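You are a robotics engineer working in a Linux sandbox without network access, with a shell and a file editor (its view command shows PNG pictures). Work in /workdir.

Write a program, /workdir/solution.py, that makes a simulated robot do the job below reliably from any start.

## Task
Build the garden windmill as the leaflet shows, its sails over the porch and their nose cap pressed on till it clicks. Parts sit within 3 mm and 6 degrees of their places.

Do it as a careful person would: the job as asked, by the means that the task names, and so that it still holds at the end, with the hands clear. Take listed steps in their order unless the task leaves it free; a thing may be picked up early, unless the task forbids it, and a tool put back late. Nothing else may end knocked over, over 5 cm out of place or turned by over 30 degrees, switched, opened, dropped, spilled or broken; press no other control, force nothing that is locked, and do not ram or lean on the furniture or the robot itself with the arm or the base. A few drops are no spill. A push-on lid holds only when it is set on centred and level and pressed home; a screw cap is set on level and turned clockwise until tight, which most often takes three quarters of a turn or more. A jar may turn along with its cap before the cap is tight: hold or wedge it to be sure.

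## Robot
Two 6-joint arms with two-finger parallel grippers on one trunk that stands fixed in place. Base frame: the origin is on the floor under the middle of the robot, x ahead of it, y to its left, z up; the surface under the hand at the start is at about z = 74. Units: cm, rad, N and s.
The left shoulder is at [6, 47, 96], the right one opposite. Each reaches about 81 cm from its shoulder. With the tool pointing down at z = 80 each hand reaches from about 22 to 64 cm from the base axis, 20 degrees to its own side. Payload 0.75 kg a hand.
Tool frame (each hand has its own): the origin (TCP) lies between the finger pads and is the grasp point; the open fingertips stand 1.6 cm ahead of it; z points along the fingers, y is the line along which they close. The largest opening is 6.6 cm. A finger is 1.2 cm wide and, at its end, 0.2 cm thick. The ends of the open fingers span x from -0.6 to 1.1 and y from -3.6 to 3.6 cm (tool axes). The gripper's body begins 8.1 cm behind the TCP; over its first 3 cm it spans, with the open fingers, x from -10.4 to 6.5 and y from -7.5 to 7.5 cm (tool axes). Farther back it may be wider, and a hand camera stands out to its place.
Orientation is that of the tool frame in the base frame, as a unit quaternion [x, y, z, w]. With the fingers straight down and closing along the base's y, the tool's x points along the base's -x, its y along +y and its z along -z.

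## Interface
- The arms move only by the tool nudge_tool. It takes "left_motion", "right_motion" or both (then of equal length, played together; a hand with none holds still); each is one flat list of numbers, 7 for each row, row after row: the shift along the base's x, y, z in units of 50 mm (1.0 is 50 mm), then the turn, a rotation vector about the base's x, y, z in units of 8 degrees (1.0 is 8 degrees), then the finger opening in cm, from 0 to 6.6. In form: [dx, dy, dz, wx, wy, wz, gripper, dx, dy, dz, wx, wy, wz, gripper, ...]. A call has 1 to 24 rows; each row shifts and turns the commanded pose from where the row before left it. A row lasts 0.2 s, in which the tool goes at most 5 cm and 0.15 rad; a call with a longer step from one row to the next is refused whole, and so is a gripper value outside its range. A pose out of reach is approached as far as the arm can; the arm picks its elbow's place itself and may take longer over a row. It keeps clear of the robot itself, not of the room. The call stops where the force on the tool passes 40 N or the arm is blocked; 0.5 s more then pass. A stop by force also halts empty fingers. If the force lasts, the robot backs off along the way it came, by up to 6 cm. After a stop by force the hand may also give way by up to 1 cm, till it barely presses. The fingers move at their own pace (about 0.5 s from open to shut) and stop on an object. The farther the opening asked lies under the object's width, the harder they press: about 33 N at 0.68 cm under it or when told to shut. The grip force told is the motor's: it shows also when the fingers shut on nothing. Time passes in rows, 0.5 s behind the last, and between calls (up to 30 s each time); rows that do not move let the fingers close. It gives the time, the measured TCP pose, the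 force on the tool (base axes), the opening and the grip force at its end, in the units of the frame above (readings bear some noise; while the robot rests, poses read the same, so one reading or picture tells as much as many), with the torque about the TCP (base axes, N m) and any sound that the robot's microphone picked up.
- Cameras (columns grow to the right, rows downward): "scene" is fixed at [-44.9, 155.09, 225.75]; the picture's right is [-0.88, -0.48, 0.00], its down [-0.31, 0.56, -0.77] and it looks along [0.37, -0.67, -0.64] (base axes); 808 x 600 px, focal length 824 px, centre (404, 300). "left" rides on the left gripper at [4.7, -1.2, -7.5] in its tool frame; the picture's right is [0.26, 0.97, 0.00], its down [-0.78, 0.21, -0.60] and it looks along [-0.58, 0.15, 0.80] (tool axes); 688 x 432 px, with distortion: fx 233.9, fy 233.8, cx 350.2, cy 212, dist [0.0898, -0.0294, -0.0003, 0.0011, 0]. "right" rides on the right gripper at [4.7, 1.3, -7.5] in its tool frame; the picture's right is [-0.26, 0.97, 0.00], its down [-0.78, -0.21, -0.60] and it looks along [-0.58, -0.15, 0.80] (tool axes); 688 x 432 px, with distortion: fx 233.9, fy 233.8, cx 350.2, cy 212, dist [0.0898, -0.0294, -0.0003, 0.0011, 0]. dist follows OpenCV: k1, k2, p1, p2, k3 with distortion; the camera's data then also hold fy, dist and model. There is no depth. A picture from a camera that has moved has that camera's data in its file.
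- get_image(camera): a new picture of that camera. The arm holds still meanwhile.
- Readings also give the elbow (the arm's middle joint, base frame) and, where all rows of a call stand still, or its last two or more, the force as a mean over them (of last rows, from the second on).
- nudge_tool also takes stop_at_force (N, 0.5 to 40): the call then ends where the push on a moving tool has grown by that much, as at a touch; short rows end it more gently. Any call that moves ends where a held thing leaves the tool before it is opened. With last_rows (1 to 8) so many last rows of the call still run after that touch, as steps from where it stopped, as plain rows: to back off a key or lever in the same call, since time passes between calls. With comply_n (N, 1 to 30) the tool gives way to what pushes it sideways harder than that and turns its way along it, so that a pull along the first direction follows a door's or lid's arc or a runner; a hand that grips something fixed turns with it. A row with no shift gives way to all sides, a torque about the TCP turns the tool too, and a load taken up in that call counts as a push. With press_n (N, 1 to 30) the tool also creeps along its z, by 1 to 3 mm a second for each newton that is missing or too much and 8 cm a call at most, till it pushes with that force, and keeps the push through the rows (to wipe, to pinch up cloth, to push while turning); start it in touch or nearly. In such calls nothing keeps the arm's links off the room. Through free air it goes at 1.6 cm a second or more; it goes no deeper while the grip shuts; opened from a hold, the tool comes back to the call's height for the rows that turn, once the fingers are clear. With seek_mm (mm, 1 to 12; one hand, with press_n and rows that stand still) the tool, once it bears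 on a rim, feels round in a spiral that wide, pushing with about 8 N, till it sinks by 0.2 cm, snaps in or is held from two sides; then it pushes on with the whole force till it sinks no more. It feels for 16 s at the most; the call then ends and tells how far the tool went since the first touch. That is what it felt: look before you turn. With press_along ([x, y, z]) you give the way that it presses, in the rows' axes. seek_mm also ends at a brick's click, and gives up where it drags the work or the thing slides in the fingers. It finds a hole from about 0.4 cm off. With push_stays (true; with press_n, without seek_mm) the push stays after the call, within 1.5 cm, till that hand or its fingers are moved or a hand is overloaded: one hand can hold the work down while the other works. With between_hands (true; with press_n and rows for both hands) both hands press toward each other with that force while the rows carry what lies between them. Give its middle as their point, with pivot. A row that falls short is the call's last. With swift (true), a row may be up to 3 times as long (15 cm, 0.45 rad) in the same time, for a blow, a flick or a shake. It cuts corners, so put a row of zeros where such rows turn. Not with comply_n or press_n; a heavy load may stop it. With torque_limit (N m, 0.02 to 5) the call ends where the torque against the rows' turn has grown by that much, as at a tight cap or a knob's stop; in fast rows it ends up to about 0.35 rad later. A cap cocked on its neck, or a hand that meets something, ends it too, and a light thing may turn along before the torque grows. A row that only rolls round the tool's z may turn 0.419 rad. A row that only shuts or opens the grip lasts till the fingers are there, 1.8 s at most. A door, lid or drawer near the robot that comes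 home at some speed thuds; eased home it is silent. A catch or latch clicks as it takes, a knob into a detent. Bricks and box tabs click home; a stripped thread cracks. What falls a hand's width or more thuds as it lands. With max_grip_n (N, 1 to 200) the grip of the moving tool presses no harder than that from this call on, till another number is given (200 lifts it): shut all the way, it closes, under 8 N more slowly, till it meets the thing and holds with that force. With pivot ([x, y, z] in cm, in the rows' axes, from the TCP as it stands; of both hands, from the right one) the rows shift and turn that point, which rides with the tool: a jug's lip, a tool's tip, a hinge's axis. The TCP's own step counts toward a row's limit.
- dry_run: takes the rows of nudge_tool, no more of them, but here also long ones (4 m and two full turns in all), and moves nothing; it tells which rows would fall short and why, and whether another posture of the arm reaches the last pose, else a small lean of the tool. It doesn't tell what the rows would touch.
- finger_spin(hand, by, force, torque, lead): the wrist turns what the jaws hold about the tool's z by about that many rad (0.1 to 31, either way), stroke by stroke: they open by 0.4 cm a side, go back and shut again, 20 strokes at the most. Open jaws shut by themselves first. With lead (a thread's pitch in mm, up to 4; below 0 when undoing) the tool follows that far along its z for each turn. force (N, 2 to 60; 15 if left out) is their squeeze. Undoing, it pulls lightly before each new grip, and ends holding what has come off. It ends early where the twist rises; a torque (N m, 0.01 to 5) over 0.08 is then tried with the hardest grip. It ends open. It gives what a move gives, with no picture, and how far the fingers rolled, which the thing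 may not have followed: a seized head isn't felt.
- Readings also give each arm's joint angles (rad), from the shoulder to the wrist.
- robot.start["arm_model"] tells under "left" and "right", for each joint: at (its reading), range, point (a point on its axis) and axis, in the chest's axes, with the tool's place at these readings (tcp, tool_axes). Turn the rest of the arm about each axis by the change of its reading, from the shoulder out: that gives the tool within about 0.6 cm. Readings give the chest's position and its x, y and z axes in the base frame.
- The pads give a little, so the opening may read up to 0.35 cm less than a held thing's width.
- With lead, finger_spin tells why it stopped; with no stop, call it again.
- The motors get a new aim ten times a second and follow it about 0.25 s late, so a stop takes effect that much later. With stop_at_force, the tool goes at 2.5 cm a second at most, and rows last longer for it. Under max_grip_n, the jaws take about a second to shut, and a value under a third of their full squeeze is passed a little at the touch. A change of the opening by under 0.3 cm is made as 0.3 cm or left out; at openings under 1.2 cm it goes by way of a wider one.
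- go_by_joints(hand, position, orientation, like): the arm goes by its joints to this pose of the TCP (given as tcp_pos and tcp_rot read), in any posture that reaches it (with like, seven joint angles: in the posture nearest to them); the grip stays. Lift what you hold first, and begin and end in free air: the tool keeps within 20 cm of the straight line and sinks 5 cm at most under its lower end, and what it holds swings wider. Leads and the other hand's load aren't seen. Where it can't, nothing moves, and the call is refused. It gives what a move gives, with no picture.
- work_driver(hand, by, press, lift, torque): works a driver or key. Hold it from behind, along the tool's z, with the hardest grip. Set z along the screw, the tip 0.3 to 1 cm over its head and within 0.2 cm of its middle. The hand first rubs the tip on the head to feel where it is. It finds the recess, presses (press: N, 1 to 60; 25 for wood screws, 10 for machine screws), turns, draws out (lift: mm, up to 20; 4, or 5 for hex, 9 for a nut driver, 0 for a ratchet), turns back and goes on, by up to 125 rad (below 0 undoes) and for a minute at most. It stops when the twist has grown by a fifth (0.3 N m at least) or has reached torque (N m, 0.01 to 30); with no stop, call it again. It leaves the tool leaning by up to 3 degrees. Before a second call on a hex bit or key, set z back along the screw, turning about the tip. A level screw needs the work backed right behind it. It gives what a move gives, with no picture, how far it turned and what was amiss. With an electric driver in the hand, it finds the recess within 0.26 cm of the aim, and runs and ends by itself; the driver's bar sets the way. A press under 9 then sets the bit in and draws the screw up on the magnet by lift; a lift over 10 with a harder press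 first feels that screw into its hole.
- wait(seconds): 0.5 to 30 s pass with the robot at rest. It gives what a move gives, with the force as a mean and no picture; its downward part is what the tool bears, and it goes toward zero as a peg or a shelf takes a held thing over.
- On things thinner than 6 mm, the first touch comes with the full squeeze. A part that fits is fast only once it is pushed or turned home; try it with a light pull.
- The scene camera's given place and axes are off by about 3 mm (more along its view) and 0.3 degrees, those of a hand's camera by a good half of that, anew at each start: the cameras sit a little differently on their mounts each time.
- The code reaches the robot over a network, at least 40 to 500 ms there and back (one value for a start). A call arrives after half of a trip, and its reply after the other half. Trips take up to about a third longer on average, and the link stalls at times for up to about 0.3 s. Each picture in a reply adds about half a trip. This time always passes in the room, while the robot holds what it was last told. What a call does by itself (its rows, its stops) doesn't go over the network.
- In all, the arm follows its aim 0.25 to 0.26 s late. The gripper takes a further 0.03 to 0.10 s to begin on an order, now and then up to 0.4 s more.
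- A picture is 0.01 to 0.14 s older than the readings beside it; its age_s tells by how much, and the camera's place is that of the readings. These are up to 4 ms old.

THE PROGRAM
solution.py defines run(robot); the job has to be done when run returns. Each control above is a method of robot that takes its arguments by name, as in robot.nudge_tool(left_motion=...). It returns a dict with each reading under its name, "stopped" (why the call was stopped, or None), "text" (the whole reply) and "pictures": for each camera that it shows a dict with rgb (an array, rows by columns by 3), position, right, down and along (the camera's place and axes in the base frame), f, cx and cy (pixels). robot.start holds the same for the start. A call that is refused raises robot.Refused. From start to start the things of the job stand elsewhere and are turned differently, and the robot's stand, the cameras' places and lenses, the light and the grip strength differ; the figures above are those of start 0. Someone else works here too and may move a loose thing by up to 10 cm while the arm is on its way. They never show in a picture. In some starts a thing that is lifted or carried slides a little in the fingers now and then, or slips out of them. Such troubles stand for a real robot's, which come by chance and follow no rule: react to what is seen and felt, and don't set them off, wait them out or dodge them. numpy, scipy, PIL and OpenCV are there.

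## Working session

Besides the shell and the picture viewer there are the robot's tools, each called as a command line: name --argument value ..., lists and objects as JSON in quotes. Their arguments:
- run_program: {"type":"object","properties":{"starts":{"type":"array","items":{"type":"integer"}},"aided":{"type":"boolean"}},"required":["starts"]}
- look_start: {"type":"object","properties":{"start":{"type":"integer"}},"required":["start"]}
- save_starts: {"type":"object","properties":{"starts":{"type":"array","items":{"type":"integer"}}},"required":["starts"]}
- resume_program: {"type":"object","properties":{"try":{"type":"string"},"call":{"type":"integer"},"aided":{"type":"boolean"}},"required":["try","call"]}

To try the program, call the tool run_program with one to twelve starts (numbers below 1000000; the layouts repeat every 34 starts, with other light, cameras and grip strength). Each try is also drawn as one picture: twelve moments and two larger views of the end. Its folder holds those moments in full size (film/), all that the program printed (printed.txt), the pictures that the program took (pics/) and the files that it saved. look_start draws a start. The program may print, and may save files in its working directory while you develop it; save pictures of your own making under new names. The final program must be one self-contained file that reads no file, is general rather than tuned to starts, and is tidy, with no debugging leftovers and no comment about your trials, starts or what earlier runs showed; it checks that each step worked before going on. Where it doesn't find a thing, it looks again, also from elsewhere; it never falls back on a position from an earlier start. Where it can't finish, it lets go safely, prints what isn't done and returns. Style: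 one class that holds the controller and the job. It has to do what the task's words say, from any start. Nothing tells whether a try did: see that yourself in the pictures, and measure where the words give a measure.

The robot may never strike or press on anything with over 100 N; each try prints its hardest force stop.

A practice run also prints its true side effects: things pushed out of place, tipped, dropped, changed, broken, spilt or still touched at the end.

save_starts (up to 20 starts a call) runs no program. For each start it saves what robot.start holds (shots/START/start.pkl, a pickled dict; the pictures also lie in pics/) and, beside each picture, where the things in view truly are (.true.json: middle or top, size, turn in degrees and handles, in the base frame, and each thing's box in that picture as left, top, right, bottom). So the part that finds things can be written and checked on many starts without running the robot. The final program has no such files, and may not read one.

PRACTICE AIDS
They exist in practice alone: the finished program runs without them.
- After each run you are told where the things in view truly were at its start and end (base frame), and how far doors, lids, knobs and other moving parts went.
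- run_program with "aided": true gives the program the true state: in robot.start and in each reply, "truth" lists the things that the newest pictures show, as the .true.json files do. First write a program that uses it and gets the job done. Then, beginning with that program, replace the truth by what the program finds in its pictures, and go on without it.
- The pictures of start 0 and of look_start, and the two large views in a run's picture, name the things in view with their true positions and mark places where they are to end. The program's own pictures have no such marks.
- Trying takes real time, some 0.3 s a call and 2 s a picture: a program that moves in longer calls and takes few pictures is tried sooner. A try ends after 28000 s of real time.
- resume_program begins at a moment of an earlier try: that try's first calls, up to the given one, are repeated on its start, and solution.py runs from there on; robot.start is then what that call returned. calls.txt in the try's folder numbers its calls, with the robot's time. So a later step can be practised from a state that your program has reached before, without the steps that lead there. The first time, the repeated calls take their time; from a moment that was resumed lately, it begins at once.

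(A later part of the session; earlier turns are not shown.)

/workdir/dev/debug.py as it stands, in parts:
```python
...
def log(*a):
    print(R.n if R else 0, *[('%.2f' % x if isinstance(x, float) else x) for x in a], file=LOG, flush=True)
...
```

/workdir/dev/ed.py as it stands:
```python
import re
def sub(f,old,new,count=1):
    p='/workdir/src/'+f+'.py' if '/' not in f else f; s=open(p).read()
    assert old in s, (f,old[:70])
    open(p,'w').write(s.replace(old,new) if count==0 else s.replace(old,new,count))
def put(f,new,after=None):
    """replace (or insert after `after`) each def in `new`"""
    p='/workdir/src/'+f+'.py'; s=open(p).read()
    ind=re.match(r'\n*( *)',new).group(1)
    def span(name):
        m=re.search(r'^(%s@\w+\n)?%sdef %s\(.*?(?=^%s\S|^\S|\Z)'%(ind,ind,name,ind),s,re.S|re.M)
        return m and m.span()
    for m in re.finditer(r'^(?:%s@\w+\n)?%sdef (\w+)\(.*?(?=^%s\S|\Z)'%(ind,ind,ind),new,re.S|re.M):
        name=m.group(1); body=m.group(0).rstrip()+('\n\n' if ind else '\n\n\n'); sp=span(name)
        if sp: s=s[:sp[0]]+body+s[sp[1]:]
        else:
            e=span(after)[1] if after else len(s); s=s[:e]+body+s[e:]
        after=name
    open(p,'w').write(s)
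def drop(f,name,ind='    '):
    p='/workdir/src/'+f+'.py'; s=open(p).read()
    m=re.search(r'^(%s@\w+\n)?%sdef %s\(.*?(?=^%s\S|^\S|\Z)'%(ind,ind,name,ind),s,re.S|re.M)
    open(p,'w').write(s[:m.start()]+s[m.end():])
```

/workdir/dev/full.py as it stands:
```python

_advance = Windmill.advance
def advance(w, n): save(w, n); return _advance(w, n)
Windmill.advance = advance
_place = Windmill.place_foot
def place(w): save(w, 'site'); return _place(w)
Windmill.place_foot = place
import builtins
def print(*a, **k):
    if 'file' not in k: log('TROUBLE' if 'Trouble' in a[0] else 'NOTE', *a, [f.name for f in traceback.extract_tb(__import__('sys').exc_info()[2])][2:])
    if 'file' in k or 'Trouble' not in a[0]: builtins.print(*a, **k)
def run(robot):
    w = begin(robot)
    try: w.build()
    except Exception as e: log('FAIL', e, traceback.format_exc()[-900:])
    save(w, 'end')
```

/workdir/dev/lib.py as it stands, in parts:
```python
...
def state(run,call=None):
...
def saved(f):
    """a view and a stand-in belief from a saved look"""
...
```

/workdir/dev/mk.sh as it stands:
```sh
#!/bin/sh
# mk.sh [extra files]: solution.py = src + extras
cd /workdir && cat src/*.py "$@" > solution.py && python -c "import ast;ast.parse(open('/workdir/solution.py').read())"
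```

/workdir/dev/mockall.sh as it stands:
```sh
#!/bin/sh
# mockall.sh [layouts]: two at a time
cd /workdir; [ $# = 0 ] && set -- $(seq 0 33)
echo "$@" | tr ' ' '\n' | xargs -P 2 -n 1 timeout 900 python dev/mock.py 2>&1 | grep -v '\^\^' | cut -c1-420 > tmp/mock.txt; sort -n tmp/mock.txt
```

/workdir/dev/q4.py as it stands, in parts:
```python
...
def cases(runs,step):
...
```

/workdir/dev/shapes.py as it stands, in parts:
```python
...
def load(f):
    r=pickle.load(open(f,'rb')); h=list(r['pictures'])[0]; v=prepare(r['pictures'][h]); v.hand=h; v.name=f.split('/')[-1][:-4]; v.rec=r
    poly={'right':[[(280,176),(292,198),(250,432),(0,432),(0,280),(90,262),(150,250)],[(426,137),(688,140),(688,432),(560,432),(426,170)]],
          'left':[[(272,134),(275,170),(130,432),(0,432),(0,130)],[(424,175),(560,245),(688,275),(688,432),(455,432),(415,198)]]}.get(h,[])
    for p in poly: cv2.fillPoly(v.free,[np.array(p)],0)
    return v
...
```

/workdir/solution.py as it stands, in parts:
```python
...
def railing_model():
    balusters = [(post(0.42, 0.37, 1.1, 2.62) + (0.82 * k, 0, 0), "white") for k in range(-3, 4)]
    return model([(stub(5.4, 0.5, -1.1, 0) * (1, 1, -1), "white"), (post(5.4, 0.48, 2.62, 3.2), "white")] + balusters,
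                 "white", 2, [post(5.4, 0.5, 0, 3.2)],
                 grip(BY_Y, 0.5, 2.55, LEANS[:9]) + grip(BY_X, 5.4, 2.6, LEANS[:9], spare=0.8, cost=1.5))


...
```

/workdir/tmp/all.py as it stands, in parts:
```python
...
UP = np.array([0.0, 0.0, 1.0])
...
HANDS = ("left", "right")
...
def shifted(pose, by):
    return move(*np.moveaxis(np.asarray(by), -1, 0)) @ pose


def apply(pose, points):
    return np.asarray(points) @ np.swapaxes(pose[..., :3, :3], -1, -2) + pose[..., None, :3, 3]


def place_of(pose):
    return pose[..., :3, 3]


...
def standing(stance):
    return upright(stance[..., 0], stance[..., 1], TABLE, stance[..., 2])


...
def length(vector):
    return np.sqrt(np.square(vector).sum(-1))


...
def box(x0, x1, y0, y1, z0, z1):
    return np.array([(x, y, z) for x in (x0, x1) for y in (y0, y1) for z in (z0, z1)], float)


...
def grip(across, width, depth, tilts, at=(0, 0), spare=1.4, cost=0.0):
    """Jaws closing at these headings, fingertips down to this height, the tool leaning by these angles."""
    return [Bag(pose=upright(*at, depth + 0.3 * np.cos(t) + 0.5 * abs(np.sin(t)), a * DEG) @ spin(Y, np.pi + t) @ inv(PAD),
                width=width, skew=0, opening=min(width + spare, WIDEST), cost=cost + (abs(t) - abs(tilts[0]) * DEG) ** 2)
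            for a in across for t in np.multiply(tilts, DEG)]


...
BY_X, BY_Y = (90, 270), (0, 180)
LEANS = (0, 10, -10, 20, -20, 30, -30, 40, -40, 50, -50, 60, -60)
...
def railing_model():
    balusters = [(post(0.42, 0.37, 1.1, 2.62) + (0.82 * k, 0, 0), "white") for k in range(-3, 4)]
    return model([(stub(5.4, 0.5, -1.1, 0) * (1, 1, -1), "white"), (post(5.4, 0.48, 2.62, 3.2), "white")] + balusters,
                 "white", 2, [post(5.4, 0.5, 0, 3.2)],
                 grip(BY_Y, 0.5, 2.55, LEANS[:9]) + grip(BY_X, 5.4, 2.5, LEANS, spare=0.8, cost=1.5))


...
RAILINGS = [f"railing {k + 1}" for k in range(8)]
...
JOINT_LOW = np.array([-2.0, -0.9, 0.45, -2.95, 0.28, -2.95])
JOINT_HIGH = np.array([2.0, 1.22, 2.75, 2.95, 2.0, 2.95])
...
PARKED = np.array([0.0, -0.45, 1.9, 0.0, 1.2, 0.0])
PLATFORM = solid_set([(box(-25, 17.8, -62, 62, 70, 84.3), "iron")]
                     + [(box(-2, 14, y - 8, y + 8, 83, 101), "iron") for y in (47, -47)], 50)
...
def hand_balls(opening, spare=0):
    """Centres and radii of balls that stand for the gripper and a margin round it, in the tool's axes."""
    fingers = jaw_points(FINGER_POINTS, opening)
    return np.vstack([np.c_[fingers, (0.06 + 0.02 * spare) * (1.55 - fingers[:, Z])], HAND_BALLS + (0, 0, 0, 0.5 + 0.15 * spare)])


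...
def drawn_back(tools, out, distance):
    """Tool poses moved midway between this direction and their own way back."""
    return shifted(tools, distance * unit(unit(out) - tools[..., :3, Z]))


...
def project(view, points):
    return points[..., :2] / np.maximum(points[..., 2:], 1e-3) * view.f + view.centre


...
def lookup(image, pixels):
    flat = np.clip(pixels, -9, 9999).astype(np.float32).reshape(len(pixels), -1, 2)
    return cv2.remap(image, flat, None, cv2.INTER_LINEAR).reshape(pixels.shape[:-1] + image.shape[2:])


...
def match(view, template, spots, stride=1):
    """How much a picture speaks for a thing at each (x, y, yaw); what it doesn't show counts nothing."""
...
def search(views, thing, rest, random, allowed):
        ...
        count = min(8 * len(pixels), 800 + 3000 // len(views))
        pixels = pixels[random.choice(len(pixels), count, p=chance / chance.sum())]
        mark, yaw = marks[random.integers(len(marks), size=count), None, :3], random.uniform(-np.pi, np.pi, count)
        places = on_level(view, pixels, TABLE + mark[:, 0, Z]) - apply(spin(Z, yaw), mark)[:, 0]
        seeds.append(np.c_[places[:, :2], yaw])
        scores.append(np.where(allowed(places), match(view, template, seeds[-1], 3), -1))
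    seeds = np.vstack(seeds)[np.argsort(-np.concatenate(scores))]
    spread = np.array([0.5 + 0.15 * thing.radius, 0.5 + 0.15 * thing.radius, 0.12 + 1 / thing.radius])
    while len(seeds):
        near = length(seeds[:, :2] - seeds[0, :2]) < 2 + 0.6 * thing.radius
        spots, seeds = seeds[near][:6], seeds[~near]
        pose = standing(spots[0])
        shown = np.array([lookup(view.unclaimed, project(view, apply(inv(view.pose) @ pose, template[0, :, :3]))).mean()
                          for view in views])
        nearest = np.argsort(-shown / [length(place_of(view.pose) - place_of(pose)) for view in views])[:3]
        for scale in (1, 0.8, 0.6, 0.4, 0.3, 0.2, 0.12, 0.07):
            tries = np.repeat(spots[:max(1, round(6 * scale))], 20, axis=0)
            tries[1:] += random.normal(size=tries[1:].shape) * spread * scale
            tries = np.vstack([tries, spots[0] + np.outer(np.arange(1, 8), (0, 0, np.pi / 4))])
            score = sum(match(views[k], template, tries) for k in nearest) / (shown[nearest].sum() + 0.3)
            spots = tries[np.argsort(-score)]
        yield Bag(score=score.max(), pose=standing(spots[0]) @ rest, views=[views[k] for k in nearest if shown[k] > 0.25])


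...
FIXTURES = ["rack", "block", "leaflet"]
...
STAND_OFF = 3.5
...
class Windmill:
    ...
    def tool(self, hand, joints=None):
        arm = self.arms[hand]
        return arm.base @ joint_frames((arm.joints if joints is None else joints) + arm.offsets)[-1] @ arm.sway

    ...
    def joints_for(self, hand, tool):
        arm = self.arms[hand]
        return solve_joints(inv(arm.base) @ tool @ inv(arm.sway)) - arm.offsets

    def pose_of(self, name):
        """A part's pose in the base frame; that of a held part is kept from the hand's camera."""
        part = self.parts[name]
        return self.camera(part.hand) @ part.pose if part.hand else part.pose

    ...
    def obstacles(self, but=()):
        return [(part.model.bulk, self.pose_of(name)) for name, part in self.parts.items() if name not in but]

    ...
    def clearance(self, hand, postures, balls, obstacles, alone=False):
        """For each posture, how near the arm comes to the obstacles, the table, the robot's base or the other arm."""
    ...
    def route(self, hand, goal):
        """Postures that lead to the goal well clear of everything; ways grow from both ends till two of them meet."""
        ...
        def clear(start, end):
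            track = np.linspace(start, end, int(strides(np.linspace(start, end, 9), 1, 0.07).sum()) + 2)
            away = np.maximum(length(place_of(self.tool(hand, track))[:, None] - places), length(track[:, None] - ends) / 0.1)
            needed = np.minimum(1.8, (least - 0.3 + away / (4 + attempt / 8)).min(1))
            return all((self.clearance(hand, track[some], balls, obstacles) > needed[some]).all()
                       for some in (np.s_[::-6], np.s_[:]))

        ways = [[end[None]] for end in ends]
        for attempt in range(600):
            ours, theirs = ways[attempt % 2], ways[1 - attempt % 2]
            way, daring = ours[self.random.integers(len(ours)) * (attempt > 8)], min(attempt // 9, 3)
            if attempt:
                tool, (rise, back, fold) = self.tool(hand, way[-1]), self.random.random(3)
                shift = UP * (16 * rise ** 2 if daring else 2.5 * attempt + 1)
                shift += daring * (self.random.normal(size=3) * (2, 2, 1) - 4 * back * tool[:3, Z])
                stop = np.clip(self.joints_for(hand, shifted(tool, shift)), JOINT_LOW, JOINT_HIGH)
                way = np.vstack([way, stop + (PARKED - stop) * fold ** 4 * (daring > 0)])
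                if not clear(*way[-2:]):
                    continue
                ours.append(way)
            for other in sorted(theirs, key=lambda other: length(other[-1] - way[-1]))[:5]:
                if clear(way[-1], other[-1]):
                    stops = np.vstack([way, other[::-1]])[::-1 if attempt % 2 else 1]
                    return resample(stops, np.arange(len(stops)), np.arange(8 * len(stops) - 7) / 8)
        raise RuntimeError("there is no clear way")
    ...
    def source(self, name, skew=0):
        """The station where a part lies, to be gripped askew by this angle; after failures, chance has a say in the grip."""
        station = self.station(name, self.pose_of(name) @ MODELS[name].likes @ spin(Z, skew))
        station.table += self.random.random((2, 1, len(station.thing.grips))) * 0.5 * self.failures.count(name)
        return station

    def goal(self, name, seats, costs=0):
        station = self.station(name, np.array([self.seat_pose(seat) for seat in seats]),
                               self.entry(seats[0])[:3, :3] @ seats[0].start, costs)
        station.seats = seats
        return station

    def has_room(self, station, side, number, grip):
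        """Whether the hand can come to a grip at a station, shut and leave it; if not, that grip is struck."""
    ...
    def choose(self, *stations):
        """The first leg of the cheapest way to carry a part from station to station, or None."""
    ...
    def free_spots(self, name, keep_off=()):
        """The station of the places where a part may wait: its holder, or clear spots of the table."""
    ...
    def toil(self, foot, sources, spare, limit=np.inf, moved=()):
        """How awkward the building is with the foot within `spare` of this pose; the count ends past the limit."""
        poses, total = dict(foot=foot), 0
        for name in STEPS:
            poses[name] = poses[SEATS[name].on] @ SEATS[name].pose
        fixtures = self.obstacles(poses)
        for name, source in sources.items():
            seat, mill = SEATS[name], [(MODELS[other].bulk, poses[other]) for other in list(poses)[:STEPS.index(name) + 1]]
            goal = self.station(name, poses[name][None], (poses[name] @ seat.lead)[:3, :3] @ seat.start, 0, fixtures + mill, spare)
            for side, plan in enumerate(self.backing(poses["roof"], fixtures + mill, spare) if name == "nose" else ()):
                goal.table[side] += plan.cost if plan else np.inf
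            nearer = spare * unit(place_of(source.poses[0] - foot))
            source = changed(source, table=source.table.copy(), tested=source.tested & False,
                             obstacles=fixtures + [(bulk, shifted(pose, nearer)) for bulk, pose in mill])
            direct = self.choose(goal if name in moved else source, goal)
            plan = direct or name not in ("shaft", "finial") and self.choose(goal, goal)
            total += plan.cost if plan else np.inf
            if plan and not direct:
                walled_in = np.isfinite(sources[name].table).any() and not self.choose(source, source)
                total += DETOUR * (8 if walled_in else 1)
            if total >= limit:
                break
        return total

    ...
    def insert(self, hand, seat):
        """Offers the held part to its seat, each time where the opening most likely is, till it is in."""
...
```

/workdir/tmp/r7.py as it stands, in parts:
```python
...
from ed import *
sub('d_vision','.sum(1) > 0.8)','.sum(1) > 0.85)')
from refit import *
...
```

View /workdir/tmp/a.png

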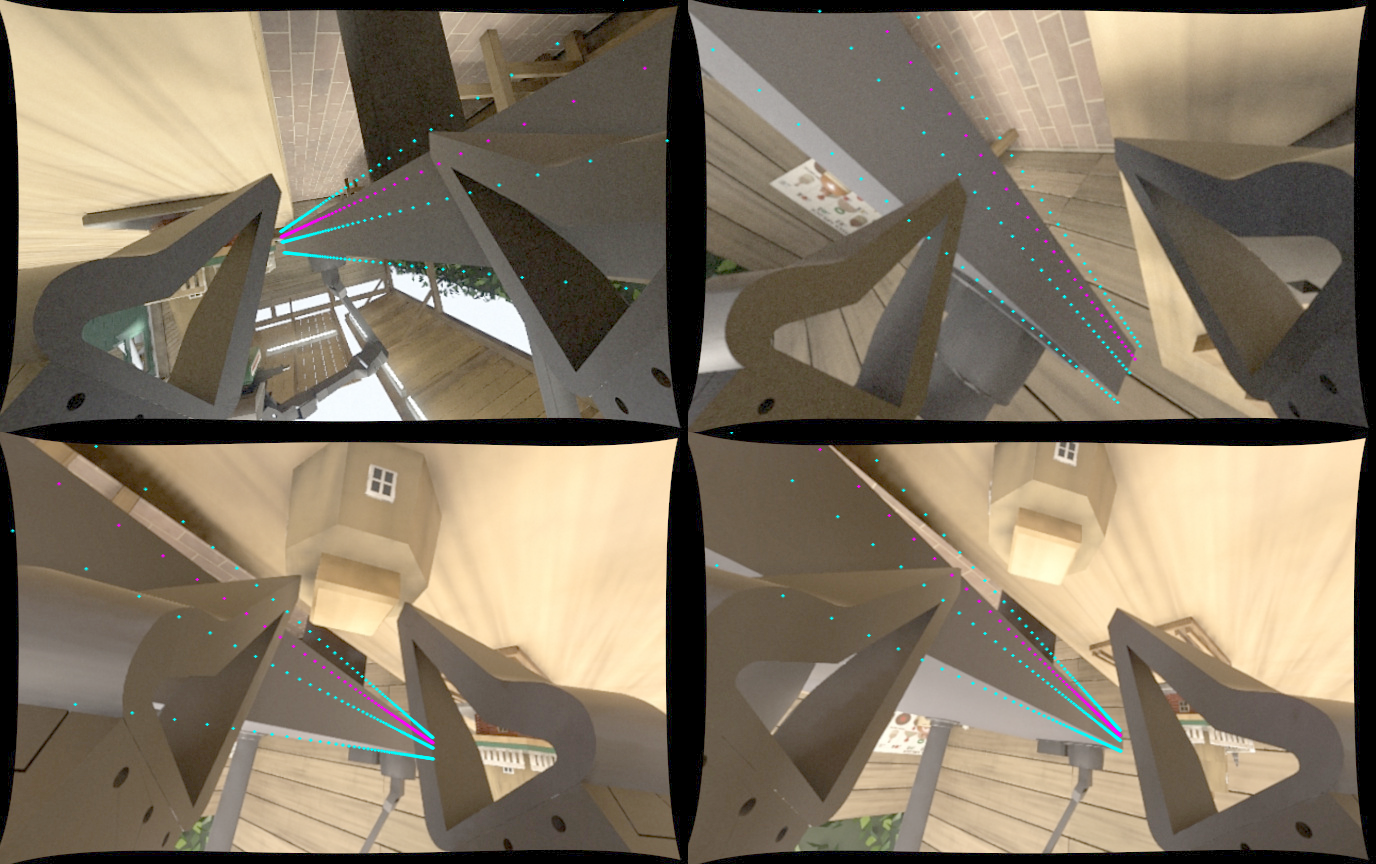

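```bash
cd /workdir && cat > tmp/s7.py <<'E'
exec(open('/workdir/dev/lib.py').read())
c=[]
L=np.array([(17.8,y,z) for y in np.arange(-50,50,2) for z in (77,83)])
for f in glob.glob('/workdir/runs/036_start*/v*.pkl'):
    d=pickle.load(open(f,'rb')); P=d['pose']; e=place_of(P)
    q=apply(inv(P),L); px=project(Bag(f=d['f'],centre=d['centre']),q)
    ok=(q[:,2]>2)&(px>0).all(1)&(px<(688,430)).all(1)
    if ok.sum()>6:
        ok&=lookup(cv2.imdecode(d['free'],0),px)>0
        c.append((-(ok/length(q)**2).sum(),f,e))
c.sort(key=lambda t:t[0]); last=[]
xs=np.arange(14,20,.1); zs=np.arange(74,87,.1); ys=np.arange(-55,55,.5)
G=np.stack(np.meshgrid(xs,ys,zs,indexing='ij'),-1); acc=0
for _,f,e in c[:400]:
    if any(length(e-l)<2 for l in last): continue
    last.append(e); w,v=saved(f)
    g=np.log(cv2.GaussianBlur(v.rgb.astype(np.float32).mean(2),(0,0),1)+20); m=np.minimum(np.hypot(*np.gradient(g)),.08)*cv2.erode(v.free,np.ones((5,5)))
    px=project(v,apply(inv(v.pose),G.reshape(len(xs),-1,3)))
    a=lookup(m.astype(np.float32),px).reshape(G.shape[:3]); wt=lookup(v.free,px).reshape(G.shape[:3])/length(G-e)**2
    acc=acc+(a*wt).sum(1)/(wt.sum(1)+.02)
print(len(last))
for lo,hi in((75,80),(81,86)):
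    s=(zs>lo)&(zs<hi); i,j=np.unravel_index(acc[:,s].argmax(),acc[:,s].shape); print(xs[i],zs[s][j])
cv2.imwrite('tmp/a.png',cv2.resize((acc.T[::-1]/acc.max()*255).astype(np.uint8),None,fx=5,fy=5))
E
python tmp/s7.py
```

```text
159
17.799999999999986 77.29999999999981
17.799999999999986 83.59999999999945
```

View /workdir/tmp/a.png

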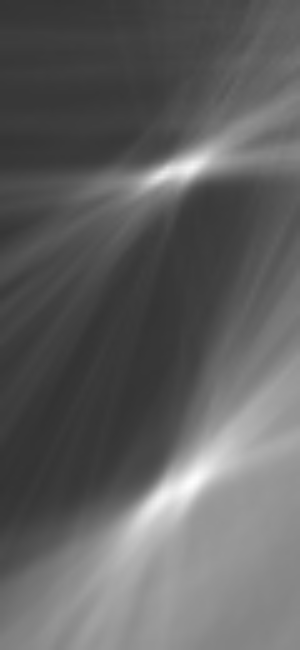

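```bash
cd /workdir && python - <<'E'
import json,glob
for s in range(34):
    out=[]
    for c in ('scene','left','right'):
        t=json.load(open(f'shots/{s}/pics/000_{c}.true.json'))
        t=t if isinstance(t,list) else t.get('things',t)
        for x in t:
            if 'rail' in x['name'] : out.append((x['centre'][0],x['centre'][1],x['name'],x.get('yaw'),x.get('tilt')))
    out=sorted(set(out))
    if s==20: print(out)
    print(s,out[:1])
E
```

```text
0 [(28.9, 18.7, 'white railing', -89.0, 0)]
1 [(27.3, 7.6, 'white railing', -74.0, 0)]
2 [(24.6, 16.9, 'white railing', -66.0, 0)]
3 [(40.6, 0.7, 'white railing', -97.0, 0)]
4 [(31.5, 22.7, 'white railing', -86.0, 0)]
5 [(30.3, 24.8, 'white railing', -86.0, 0)]
6 [(38.7, 12.1, 'white railing', -109.0, 0)]
7 [(22.8, 24.2, 'white railing', -96.0, 0)]
8 [(33.2, 27.2, 'white railing', -90.0, 0)]
9 [(23.4, 21.3, 'white railing', -83.0, 0)]
10 [(26.4, 6.8, 'white railing', -101.0, 0)]
11 [(32.3, 3.3, 'white railing', -105.0, 0)]
12 [(24.6, 22.4, 'white railing', -81.0, 0)]
13 [(29.8, 21.7, 'white railing', -74.0, 0)]
14 [(36.6, 14.2, 'white railing', -106.0, 0)]
15 [(29.2, 21.6, 'white railing', -133.0, 0)]
16 [(33.8, 10.6, 'white railing', -104.0, 0)]
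17 [(32.5, 12.5, 'white railing', -93.0, 0)]
18 [(27.0, 8.4, 'white railing', -93.0, 0)]
19 [(22.1, 29.8, 'white railing', -78.0, 0)]
[(21.7, 21.8, 'white railing', -76.0, 0), (23.3, 15.0, 'white railing', -76.0, 0), (25.0, 22.6, 'white railing', -76.0, 0), (26.7, 15.8, 'white railing', -76.0, 0), (28.3, 23.4, 'white railing', -76.0, 0), (30.0, 16.6, 'white railing', -76.0, 0), (31.6, 24.2, 'white railing', -76.0, 0), (33.3, 17.4, 'white railing', -76.0, 0)]
20 [(21.7, 21.8, 'white railing', -76.0, 0)]
21 [(26.3, 6.4, 'white railing', -92.0, 0)]
22 [(37.6, 10.2, 'white railing', -102.0, 0)]
23 [(24.4, 21.8, 'white railing', -79.0, 0)]
24 [(28.1, 1.0, 'white railing', -84.0, 0)]
25 [(29.9, 16.4, 'white railing', -87.0, 0)]
26 [(29.5, 17.9, 'white railing', -65.0, 0)]
27 [(29.4, 19.0, 'white railing', -77.0, 0)]
28 [(26.5, 17.4, 'white railing', -88.0, 0)]
29 [(35.2, 4.8, 'white railing', -101.0, 0)]
30 [(33.8, 9.6, 'white railing', -100.0, 0)]
31 [(32.3, 20.0, 'white railing', -80.0, 0)]
32 [(23.8, 24.8, 'white railing', -82.0, 0)]
33 [(23.5, 19.0, 'white railing', -89.0, 0)]
```

```bash
cd /workdir && cat > tmp/s8.py <<'E'
exec(open('/workdir/dev/lib.py').read())
L=pickle.load(open('/workdir/tmp/layouts.pkl','rb'))
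print([(s,round(min(place_of(L[s][0][n][0])[0] for n in RAILINGS),1)) for s in range(34)])
E
python tmp/s8.py
```

```text
[(0, np.float64(28.6)), (1, np.float64(26.9)), (2, np.float64(24.4)), (3, np.float64(40.4)), (4, np.float64(31.2)), (5, np.float64(30.0)), (6, np.float64(38.4)), (7, np.float64(22.2)), (8, np.float64(32.7)), (9, np.float64(22.7)), (10, np.float64(26.5)), (11, np.float64(32.5)), (12, np.float64(24.6)), (13, np.float64(29.6)), (14, np.float64(36.3)), (15, np.float64(29.0)), (16, np.float64(33.7)), (17, np.float64(32.3)), (18, np.float64(27.2)), (19, np.float64(22.4)), (20, np.float64(18.2)), (21, np.float64(25.2)), (22, np.float64(38.1)), (23, np.float64(24.0)), (24, np.float64(28.2)), (25, np.float64(30.4)), (26, np.float64(29.2)), (27, np.float64(29.3)), (28, np.float64(26.2)), (29, np.float64(35.2)), (30, np.float64(33.3)), (31, np.float64(31.8)), (32, np.float64(23.0)), (33, np.float64(24.0))]
```

```bash
cd /workdir && cat dev/det.py
```

```text
from lib import *
from multiprocessing import Pool
args=[a for a in sys.argv[1:] if a.isdigit()]; show=[a for a in sys.argv[1:] if not a.isdigit()]
def one(s):
    t=time.time(); r=Fake(s); w=Windmill(r); views=[w.snap(h) for i in range(6) for h in HANDS]; M={}; C={}; cur=['foot']
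    def trace(*a):
        if a[0]=='cand':
            C.setdefault(cur[0],[]).append(np.hstack(a[2:]))
            if cur[0] in show: print('  ',s,cur[0],np.hstack(a[2:]))
    w.trace=trace
    w.anchor_cameras(views); bad=[]
    for n in SEARCH_ORDER:
        cur[0]=n; f=w.discover(views,n,w.on_table)
        if not f: bad.append('no '+n)
        else:
            M[n]=(f.merit,f.score,f.quality,s)
            o=[(c[4]+.5*c[3],c[3],c[4],s) for c in C[n] if length(c[:2]-place_of(f.pose)[:2])>4]
            if o: M['false '+n]=max(o)
    w.learn_from(views,[n for n in w.parts if n!='leaflet'])
    for n,k in LOOKALIKES.items():
        if n in w.parts: w.face_right_way(views,n); M['flip '+n]=(1-w.reversible[n],0,0,s)
    for n,p in r.truth.items():
        if n in w.parts:
            d=place_of(w.pose_of(n))-place_of(p); a=wrap(yaw_of(w.pose_of(n))-yaw_of(p),2*np.pi/MODELS[n].turns)/DEG
            if length(d)>1.9 or (abs(a)>4 and MODELS[n].turns<9): bad.append(f'{n} {d.round(1)} {a:.0f}')
    if 'finial' in w.parts and w.pose_of('finial')[Z,Z]<.5: bad.append('lying')
    if bad: print(s,round(time.time()-t,1),bad,flush=True)
    return s,({n:(w.pose_of(n),w.parts[n].on) for n in w.parts},w.table),M,[overlay(w,views[k],1,label=str(s))[:340] for k in (2,3,9)] if args else []
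res=Pool(2).map(one,list(map(int,args)) or range(34),1)
if not args:
    pickle.dump({r[0]:r[1] for r in res},open('/workdir/tmp/layouts.pkl','wb'))
    for n in SEARCH_ORDER:
        m=np.array(sorted(r[2][n] for r in res if n in r[2])); f=np.array(sorted(r[2].get('false '+n,(0,0,0,0)) for r in res))
        print('%-8s'%n,np.median(m,0)[:3],'worst',*m[:2],'false',*f[-2:])
    for n in LOOKALIKES: print(n,[(round(x[0]),x[3]) for x in sorted(r[2]['flip '+n] for r in res if 'flip '+n in r[2])[:3]],end=' ')
else: sheet(sum([r[3] for r in res],[]),3,(660,330))
```

```bash
cd /workdir && python - <<'E'
import sys; sys.path.insert(0,'dev')
from ed import *
sub('/workdir/dev/det.py',"    if 'finial' in w.parts and","""    T=np.array([x['centre'] for c in ('scene','left','right') for x in (lambda t:t if isinstance(t,list) else t['things'])(json.load(open(f'/workdir/shots/{s}/pics/000_{c}.true.json'))) if 'rail' in x['name']])
    B=np.array([place_of(w.pose_of(n)) for n in RAILINGS])+place_of(r.truth['foot']-w.pose_of('foot'))
    e=length(T[:,None,:2]-B[:,:2]).min(1).max()
    if e>.6: bad.append('rack off %.1f'%e)
    if 'finial' in w.parts and""")
E
cd dev && python det.py 20 21 9 rack
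```

```text
   20 rack [ 27.37  19.53 103.08   0.42   0.53   1.  ]
   20 rack [ 24.01  18.79 103.98   0.73   0.49   1.  ]
   20 rack [90.81 -9.6  -9.32  0.08  0.03  1.  ]
20 9.9 ['rack off 3.5']
   21 rack [ 30.42  10.3  -91.4    0.32   0.55   1.  ]
   21 rack [30.4  13.43 88.64  0.12  0.34  1.  ]
   21 rack [  67.15  -78.43 -171.8     0.11    0.06    1.  ]
   21 rack [ 58.43  71.68 -13.61   0.13   0.02   1.  ]
   9 rack [28.22 17.95 96.51  0.38  0.53  1.  ]
   9 rack [24.81 17.45 96.63  0.32  0.38  1.  ]
   9 rack [24.82 17.39 96.72  0.31  0.38  1.  ]
   9 rack [111.08 -46.69 120.13   0.13   0.02   1.  ]
```

View /workdir/tmp/a.png

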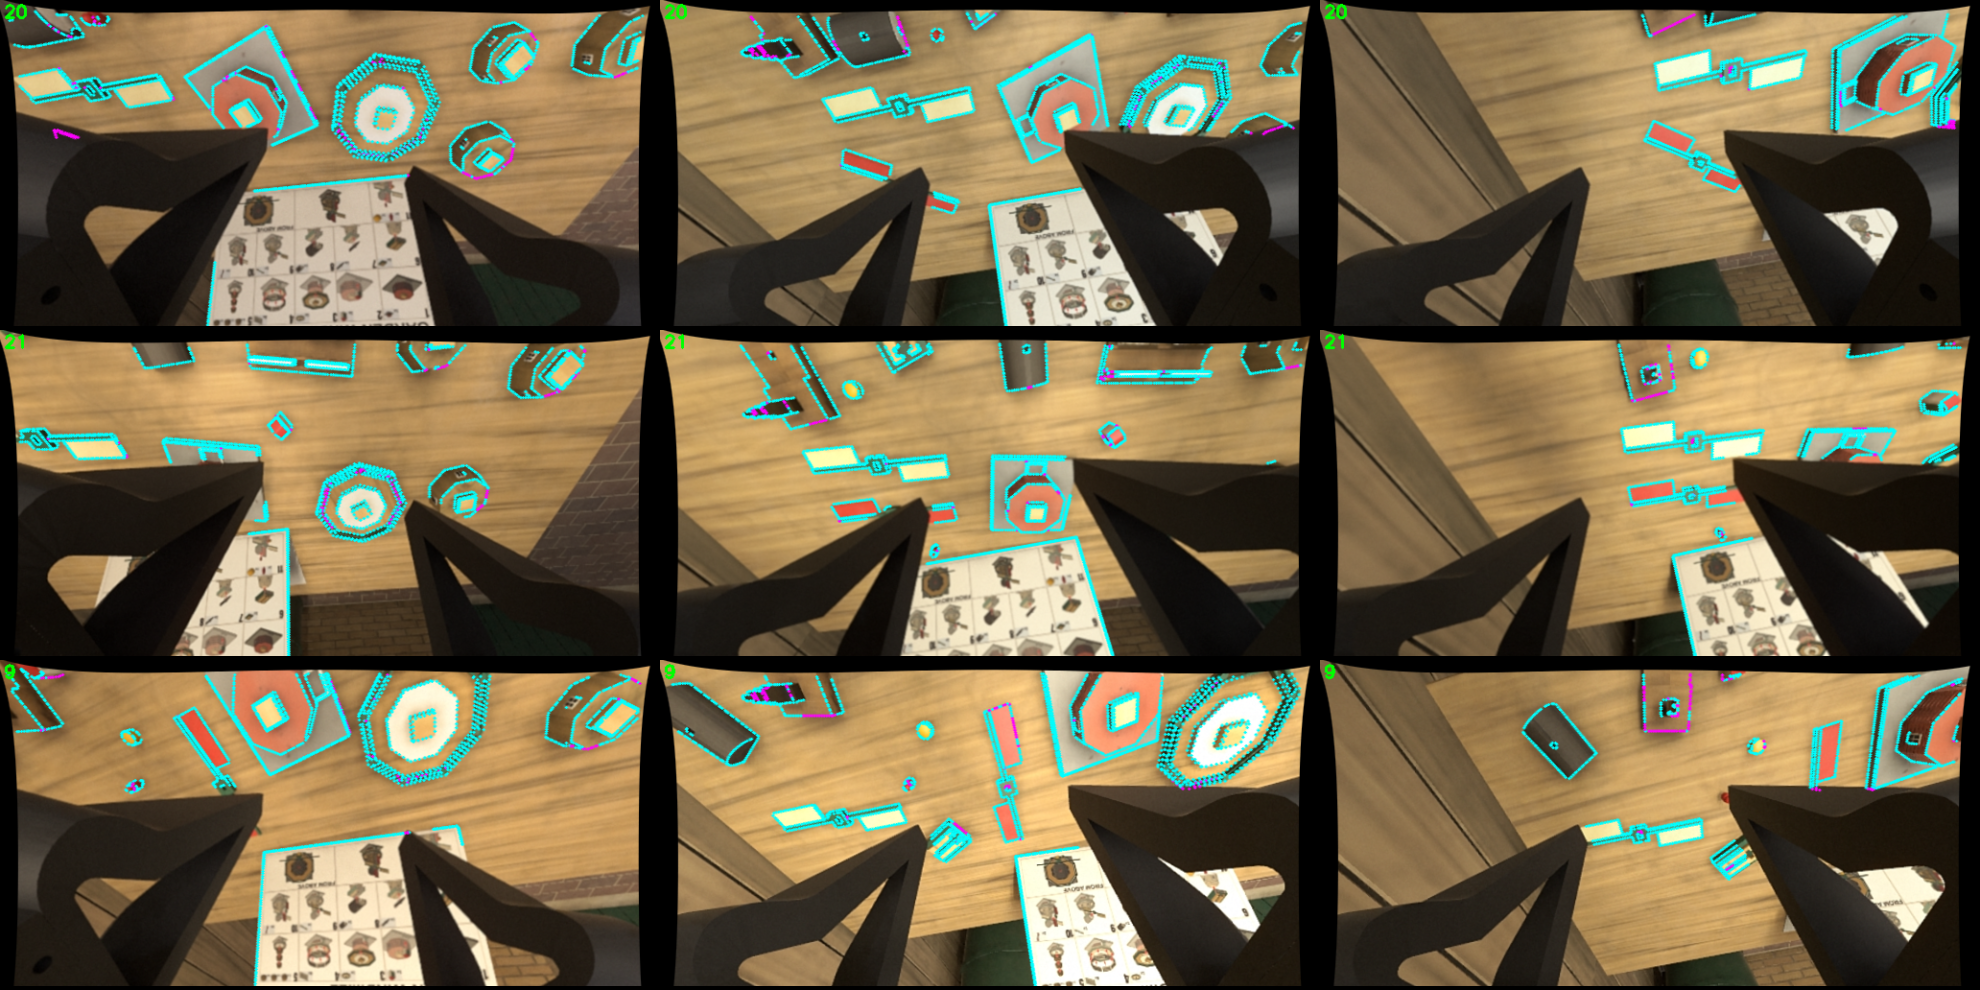

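```bash
cd /workdir && python - <<'E'
import sys; sys.path.insert(0,'dev')
from ed import *
sub('d_vision',"""    while len(seeds):
        near = length(seeds[:, :2] - seeds[0, :2]) < 2 + 0.6 * thing.radius
        spots, seeds = seeds[near][:6], seeds[~near]
        pose = standing(spots[0])
        shown = np.array([lookup(view.unclaimed, project(view, apply(inv(view.pose) @ pose, template[0, :, :3]))).mean()
                          for view in views])
        nearest = np.argsort(-shown / [length(place_of(view.pose) - place_of(pose)) for view in views])[:3]
""","""
    def shown(view, spot):
        return lookup(view.unclaimed, project(view, apply(inv(view.pose) @ standing(spot), template[0, :, :3]))).mean()

    while len(seeds):
        near = length(seeds[:, :2] - seeds[0, :2]) < 2 + 0.6 * thing.radius
        spots, seeds = seeds[near][:6], seeds[~near]
        nearest = sorted(views, key=lambda view: -shown(view, spots[0]) / length(place_of(view.pose - standing(spots[0]))))[:3]
""")
sub('d_vision',"""            score = sum(match(views[k], template, tries) for k in nearest) / (shown[nearest].sum() + 0.3)
            spots = tries[np.argsort(-score)]
        yield Bag(score=score.max(), pose=standing(spots[0]) @ rest, views=[views[k] for k in nearest if shown[k] > 0.25])
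""","""            score = sum(match(view, template, tries) for view in nearest)
            spots = tries[np.argsort(-score)]
        yield Bag(score=score.max() / (0.3 + sum(shown(view, spots[0]) for view in nearest)), pose=standing(spots[0]) @ rest,
                  views=[view for view in nearest if shown(view, spots[0]) > 0.25])
""")
sub('b_models',"grip(BY_X, 5.4, 2.5, LEANS, spare=0.8, cost=1.5)","grip(BY_X, 5.4, 2.6, LEANS[:9], spare=0.8, cost=1.5)")
sub('c_arm',"box(-25, 17.8, -62, 62, 70, 84.3)","box(-25, 17.9, -62, 62, 76.8, 84.1)")
E
cd dev && python det.py
```

```text
18 9.0 ['porch [ 0.2 -0.3  0. ] -180']
24 9.5 ['porch [0.1 0.1 0. ] -180']
28 8.2 ['lying']
red      [0.7  0.36 0.53] worst [ 0.62  0.34  0.45 12.  ] [ 0.63  0.34  0.46 25.  ] false [0.35 0.09 0.3  2.  ] [ 0.36  0.08  0.32 31.  ]
leaflet  [1.   0.43 0.77] worst [ 0.6   0.36  0.42 16.  ] [ 0.62  0.42  0.41 12.  ] false [ 1.05  0.44  0.83 32.  ] [ 1.07  0.45  0.84 31.  ]
deck     [0.56 0.31 0.41] worst [0.44 0.28 0.31 7.  ] [ 0.48  0.28  0.34 28.  ] false [0.04 0.01 0.04 6.  ] [ 0.12  0.18  0.03 23.  ]
rack     [0.72 0.39 0.53] worst [ 0.59  0.23  0.48 24.  ] [0.61 0.31 0.46 0.  ] false [ 0.34  0.13  0.28 32.  ] [ 0.57  0.27  0.43 33.  ]
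cream    [0.82 0.39 0.64] worst [ 0.75  0.35  0.58 25.  ] [ 0.77  0.3   0.62 28.  ] false [0.4  0.15 0.33 0.  ] [0.42 0.24 0.3  6.  ]
floor    [0.65 0.24 0.52] worst [ 0.54  0.17  0.46 25.  ] [0.56 0.24 0.44 6.  ] false [ 0.18  0.05  0.15 33.  ] [0.21 0.06 0.18 0.  ]
large    [0.73 0.24 0.61] worst [ 0.58  0.21  0.48 17.  ] [ 0.6   0.2   0.51 12.  ] false [ 0.39  0.21  0.28 21.  ] [ 0.42  0.17  0.33 33.  ]
medium   [0.74 0.24 0.61] worst [0.63 0.17 0.54 7.  ] [0.66 0.21 0.55 0.  ] false [0.42 0.22 0.31 3.  ] [0.43 0.24 0.31 5.  ]
small    [0.73 0.26 0.59] worst [0.62 0.22 0.51 0.  ] [ 0.63  0.23  0.52 24.  ] false [0.26 0.18 0.17 3.  ] [0.29 0.32 0.13 8.  ]
roof     [0.79 0.46 0.57] worst [ 0.67  0.44  0.45 24.  ] [0.68 0.38 0.49 6.  ] false [ 0.31  0.34  0.14 21.  ] [ 0.32  0.3   0.17 24.  ]
block    [0.57 0.22 0.46] worst [0.46 0.19 0.37 6.  ] [ 0.47  0.19  0.38 23.  ] false [ 0.19  0.18  0.11 20.  ] [0.2  0.09 0.15 3.  ]
porch    [0.62 0.29 0.48] worst [0.34 0.14 0.27 0.  ] [0.48 0.17 0.4  6.  ] false [ 0.22  0.12  0.16 11.  ] [0.22 0.1  0.17 3.  ]
finial   [0.58 0.33 0.42] worst [0.38 0.14 0.31 6.  ] [0.41 0.2  0.3  3.  ] false [ 0.13  0.02  0.12 16.  ] [ 0.45  0.28  0.31 28.  ]
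nose     [0.62 0.31 0.47] worst [0.38 0.02 0.37 0.  ] [ 0.47  0.21  0.37 29.  ] false [0. 0. 0. 0.] [ 0.07  0.06  0.04 16.  ]
foot [(0, 1), (0, 3), (1, 0)] deck [(1, 0), (1, 1), (1, 2)] porch [(0, 0), (0, 1), (0, 2)] floor [(1, 0), (1, 1), (1, 2)] roof [(0, 2), (0, 3), (0, 9)] large [(1, 0), (1, 1), (1, 2)] medium [(1, 0), (1, 1), (1, 2)] small [(1, 0), (1, 1), (1, 2)] 
```

```bash
cd /workdir && python - <<'E'
import sys; sys.path.insert(0,'dev')
from ed import *
sub('g_plan',"""            direct = self.choose(goal if name in moved else source, goal)
            plan = direct or name not in ("shaft", "finial") and self.choose(goal, goal)
            total += plan.cost if plan else np.inf
            if plan and not direct:
""","""            direct = name not in moved and self.choose(source, goal)
            if name == "deck":  # too wide to be passed from hand to hand on the crowded table
                goal.table[int(place_of(source.poses[0])[Y] > 0)] = np.inf
            plan = direct or (name in moved or name not in ("shaft", "finial")) and self.choose(goal, goal)
            total += plan.cost if plan else np.inf
            if plan and not direct and name not in moved:
""")
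E
dev/mk.sh dev/debug.py dev/full.py && dev/mockall.sh 3 20 24 10 && grep -m2 " site \[" runs/mock_start{3,20,24,10}/log.txt
```

```text
3 calls 931 49s carries 26 slides 3 missing [] [] 0
10 calls 821 69s carries 23 slides 1 missing [] [] 0
20 calls 839 54s carries 24 slides 1 missing [] [] 0
24 calls 888 39s carries 25 slides 3 missing [] [] 0
runs/mock_start3/log.txt:0 site [ 55.08 -17.03   1.19] [array([ 55.08, -17.03,   0.  ]), array([ 36., -13.,   0.])] ['porch', 'floor', 'cream', 'nose'] 30.28
runs/mock_start3/log.txt:136 site [ 36.   -13.     0.04] [] [] 13.98
runs/mock_start20/log.txt:0 site [46.06 -1.05  0.39] [array([30.  ,  2.  ,  0.35])] ['porch', 'floor', 'nose'] 19.09
runs/mock_start20/log.txt:86 site [30.    2.    0.34] [] [] 8.58
runs/mock_start24/log.txt:0 site [ 61.65 -12.13   1.84] [array([ 36., -19.,   0.])] ['porch', 'floor', 'roof', 'cream', 'nose'] 31.87
runs/mock_start24/log.txt:151 site [ 36.   -19.    -0.12] [] [] 12.38
runs/mock_start10/log.txt:0 site [ 43.19 -12.52  -1.76] [array([ 39. , -10. ,  -1.4])] ['floor'] 18.86
runs/mock_start10/log.txt:38 site [39.   -9.99 -1.29] [] [] 11.87
```

```bash
cd /workdir && cat > tmp/r1.py <<'E'
exec(open('/workdir/dev/lib.py').read())
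from multiprocessing import Pool
def one(L):
    w=state('mock_%d'%L); rng=np.random.default_rng(L); w.random=np.random.default_rng(L); out=[]
    st=w.free_spots('nose'); idx=np.argwhere(np.isfinite(st.table)); rng.shuffle(idx); cases=[]
    for h,k,g in idx[:1500]:
        hand=HANDS[h]; q=w.joints_for(hand,drawn_back(st.tools[k,g],UP,STAND_OFF))
        c=w.clearance(hand,q[None],hand_balls(3.4),[o for n,o in zip(w.parts,w.obstacles()) if n not in FIXTURES])[0]
        if c<1.5 and w.has_room(st,h,k,g) and c<w.clearance(hand,q[None],hand_balls(3.4),[])[0]: cases.append((hand,q))
        if len(cases)>=12: break
    for hand,q in cases:
        for a in w.arms.values(): a.joints=PARKED; a.width=a.opening=3.4
        w.arms[hand].joints=q; t=time.time()
        try: r=w.route(hand,PARKED); ok=len(r)//8
        except RuntimeError: ok=0
        out.append((ok,time.time()-t))
    return out
r=np.array(sum(Pool(2).map(one,range(0,34,2),1),[])); print(len(r),'fail',(r[:,0]==0).sum(),'time',np.percentile(r[:,1],[50,90,97,100]),'stops',np.bincount(r[:,0].astype(int)))
E
time python tmp/r1.py
```

```text
203 fail 0 time [0.01 0.14 0.3  0.7 ] stops [  0 144  21  13  14   4   5   2]
real	0m25.270s
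user	0m46.423s
sys	0m1.202s
```

```bash
cd /workdir && cat > tmp/r2.py <<'E'
exec(open('/workdir/dev/lib.py').read())
w=state('mock_10'); q=np.array([1.23,1.08,0.72,-0.15,1.66,-0.45])
for a in w.arms.values(): a.joints=PARKED; a.width=a.opening=3.4
del w.parts['finial'],w.parts['nose']
print(place_of(w.tool('right',q)))
for n,o in zip(w.parts,w.obstacles()):
    c=w.clearance('right',q[None],hand_balls(3.4),[o])[0]; 
    if c<2.4: print(n,c,end='; ')
rng=np.random.default_rng(0)
for i in range(6):
    w.arms['right'].joints=q+rng.normal(size=6)*.01; t=time.time()
    try: r=w.route('right',PARKED); print(r[::8])
    except RuntimeError: print('fail',time.time()-t)
E
python tmp/r2.py
```

```text
[26.26  1.27 79.32]
foot 2.0448481022512937; red 2.0448481022512937; leaflet 2.0448481022512937; deck 2.0448481022512937; rack 2.0448481022512937; railing 1 2.0448481022512937; railing 2 2.0448481022512937; railing 3 2.0448481022512937; railing 4 2.0448481022512937; railing 5 2.0448481022512937; railing 6 2.0448481022512937; railing 7 2.0448481022512937; railing 8 2.0448481022512937; cream 2.0448481022512937; floor 2.0448481022512937; large 2.0448481022512937; medium 2.0448481022512937; small 2.0448481022512937; roof 2.0448481022512937; block 2.0448481022512937; shaft 2.0448481022512937; porch 2.0448481022512937; fail 4.828463315963745
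[[ 1.24  1.09  0.71 -0.16  1.65 -0.45]
 [ 1.34  0.91  0.47 -0.17  1.99 -0.44]
 [ 0.89  0.17  0.46 -0.59  1.99  0.34]
 [ 0.39  0.23  0.49 -0.23  1.98  0.21]
 [ 0.34 -0.25  1.17 -0.16  1.75  0.27]
 [ 0.   -0.45  1.9   0.    1.2   0.  ]]
fail 5.033000707626343
[[ 1.23  1.09  0.72 -0.14  1.65 -0.45]
 [ 1.25  1.18  0.45 -0.15  2.   -0.49]
 [ 1.76 -0.08  0.45 -1.68  2.    0.04]
 [ 0.57 -0.09  0.45 -0.48  2.    0.1 ]
 [ 0.24 -0.23  0.95 -0.12  1.94  0.17]
 [-0.03 -0.26  1.1   0.01  1.81 -0.02]
 [ 0.   -0.45  1.9   0.    1.2   0.  ]]
fail 4.723004102706909
fail 4.50705885887146
```

```bash
cd /workdir && python - <<'E'
import sys; sys.path.insert(0,'dev')
from ed import *
sub('g_plan',"""                stop = np.clip(self.joints_for(hand, shifted(tool, shift)), JOINT_LOW, JOINT_HIGH)
""","""                stop = self.joints_for(hand, shifted(tool, shift))
                if attempt > 60 and attempt % 4 > 1:
                    stop = way[-1] + self.random.normal(size=6) * self.random.random(6) * 0.4
                stop = np.clip(stop, JOINT_LOW, JOINT_HIGH)
""")
E
python tmp/r2.py | tail -n +2 | cut -c1-60; python tmp/r1.py
```

```text
foot 2.0448481022512937; red 2.0448481022512937; leaflet 2.0
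 [ 1.25  1.12  0.54 -0.24  1.54 -0.4 ]
 [ 1.48  0.65  0.94 -0.4   1.44 -0.64]
 [ 0.64 -0.01  0.94 -0.39  1.73  0.29]
 [ 0.56 -0.18  1.07 -0.27  1.83  0.4 ]
 [ 0.24 -0.29  1.46 -0.11  1.5   0.22]
 [-0.   -0.43  1.86  0.    1.22 -0.  ]
 [-0.04  0.2   0.45  0.02  2.   -0.03]
 [ 0.04  0.19  0.45 -0.03  2.    0.02]
 [-0.   -0.3   1.29 -0.    1.65  0.  ]
 [ 0.   -0.45  1.9   0.    1.2   0.  ]]
[[ 1.24  1.09  0.71 -0.16  1.65 -0.45]
 [ 1.27  1.    0.61 -0.11  1.91 -0.29]
 [ 1.35  0.95  0.45 -0.1   2.   -0.25]
 [ 0.88 -0.09  0.46 -0.94  1.84  0.06]
 [-0.14 -0.24  0.45  0.04  1.7  -0.04]
 [-0.14  0.05  0.49  0.1   1.98 -0.05]
 [ 0.01 -0.3   1.27 -0.01  1.69  0.01]
 [-0.   -0.3   1.29 -0.    1.65  0.  ]
 [ 0.   -0.45  1.9   0.    1.2   0.  ]]
fail 4.0154945850372314
[[ 1.23  1.09  0.72 -0.14  1.65 -0.45]
 [ 1.99  0.13  0.45 -1.83  2.    0.17]
 [ 1.13 -0.1   0.45 -1.02  2.    0.14]
 [-0.05 -0.12  0.67  0.03  1.99 -0.03]
 [-0.   -0.3   1.29 -0.    1.65  0.  ]
 [ 0.   -0.45  1.9   0.    1.2   0.  ]]
[[ 1.24  1.08  0.71 -0.16  1.66 -0.45]
 [ 1.21  1.07  0.71 -0.19  1.64 -0.43]
 [ 1.2   1.07  0.58  0.04  1.17 -0.16]
 [ 1.44 -0.82  1.65 -0.59  2.    1.08]
 [-0.12 -0.44  1.74  0.05  1.35 -0.11]
 [-0.   -0.43  1.77 -0.    1.31  0.  ]
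 [ 0.   -0.45  1.9   0.    1.2   0.  ]]
fail 2.285393714904785
203 fail 0 time [0.01 0.15 0.3  0.84] stops [  0 144  20  15  13   3   4   3   0   0   1]
```

```bash
cd /workdir && python - <<'E'
import sys; sys.path.insert(0,'dev')
from ed import *
sub('g_plan',"needed = np.minimum(1.8, (least","needed = np.minimum(np.interp(attempt, (60, 400), (1.8, 0.8)), (least")
sub('g_plan',"for attempt in range(600):","for attempt in range(1000):")
E
sed -i 's/range(6):/range(20):/; s/print(r\[::8\])/print(len(r)\/\/8,time.time()-t)/' tmp/r2.py; python tmp/r2.py | tail -n +3 | cut -c1-8 | tr '\n' ';'
```

```text
9 0.4414;10 1.079;12 0.472;10 0.749;11 1.932;6 0.7402;11 2.227;9 0.9420;8 1.8782;6 1.3239;12 0.535;5 0.3539;4 0.7865;7 1.0826;7 0.2316;10 1.497;10 2.960;5 0.3668;5 0.7054;
```

```bash
cd /workdir && dev/mk.sh dev/debug.py dev/full.py && (dev/mockall.sh > tmp/mockall.txt 2>&1 &) ; sleep 570; cat tmp/mock.txt
```

```text
(no output)
```

```bash
cd /workdir && for i in $(seq 56); do [ -s tmp/mockall.txt ] && break; sleep 10; done; cat tmp/mockall.txt
```

```text
0 calls 874 52s carries 24 slides 3 missing [] [] 0
1 calls 910 50s carries 25 slides 4 missing [] [] 0
2 calls 851 49s carries 23 slides 3 missing [] [] 0
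3 calls 931 52s carries 26 slides 3 missing [] [] 0
4 calls 852 49s carries 23 slides 3 missing [] [] 0
5 calls 866 58s carries 23 slides 4 missing [] [] 0
6 calls 903 59s carries 24 slides 4 missing [] [] 0
7 calls 765 43s carries 21 slides 1 missing [] [] 0
8 calls 872 41s carries 25 slides 1 missing [] [] 0
9 calls 872 43s carries 23 slides 5 missing [] [] 0
10 calls 823 63s carries 23 slides 1 missing [] [] 0
11 calls 837 48s carries 24 slides 1 missing [] [] 0
12 calls 929 46s carries 26 slides 3 missing [] [] 0
13 calls 856 57s carries 23 slides 5 missing [] [] 0
14 calls 892 46s carries 24 slides 4 missing [] [] 0
15 calls 850 46s carries 24 slides 1 missing [] [] 0
16 calls 864 62s carries 24 slides 2 missing [] [] 0
17 calls 802 33s carries 22 slides 2 missing [] [] 0
18 calls 844 51s carries 23 slides 3 missing [] [] 0
19 calls 837 57s carries 22 slides 4 missing [] [] 0
20 calls 839 55s carries 24 slides 1 missing [] [] 0
21 calls 831 44s carries 22 slides 4 missing [] [] 0
22 calls 873 73s carries 24 slides 4 missing [] [] 0
23 calls 860 77s carries 23 slides 5 missing [] [] 0
24 calls 888 40s carries 25 slides 3 missing [] [] 0
25 calls 839 40s carries 22 slides 4 missing [] [] 0
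26 calls 852 38s carries 23 slides 4 missing [] [] 0
27 calls 852 39s carries 23 slides 3 missing [] [] 0
28 calls 808 40s carries 22 slides 2 missing [] [] 0
29 calls 845 55s carries 24 slides 1 missing [] [] 0
30 calls 818 56s carries 22 slides 3 missing [] [] 0
31 calls 875 52s carries 24 slides 5 missing [] [] 0
32 calls 875 39s carries 24 slides 4 missing [] [] 0
33 calls 782 43s carries 21 slides 2 missing [] [] 0
```

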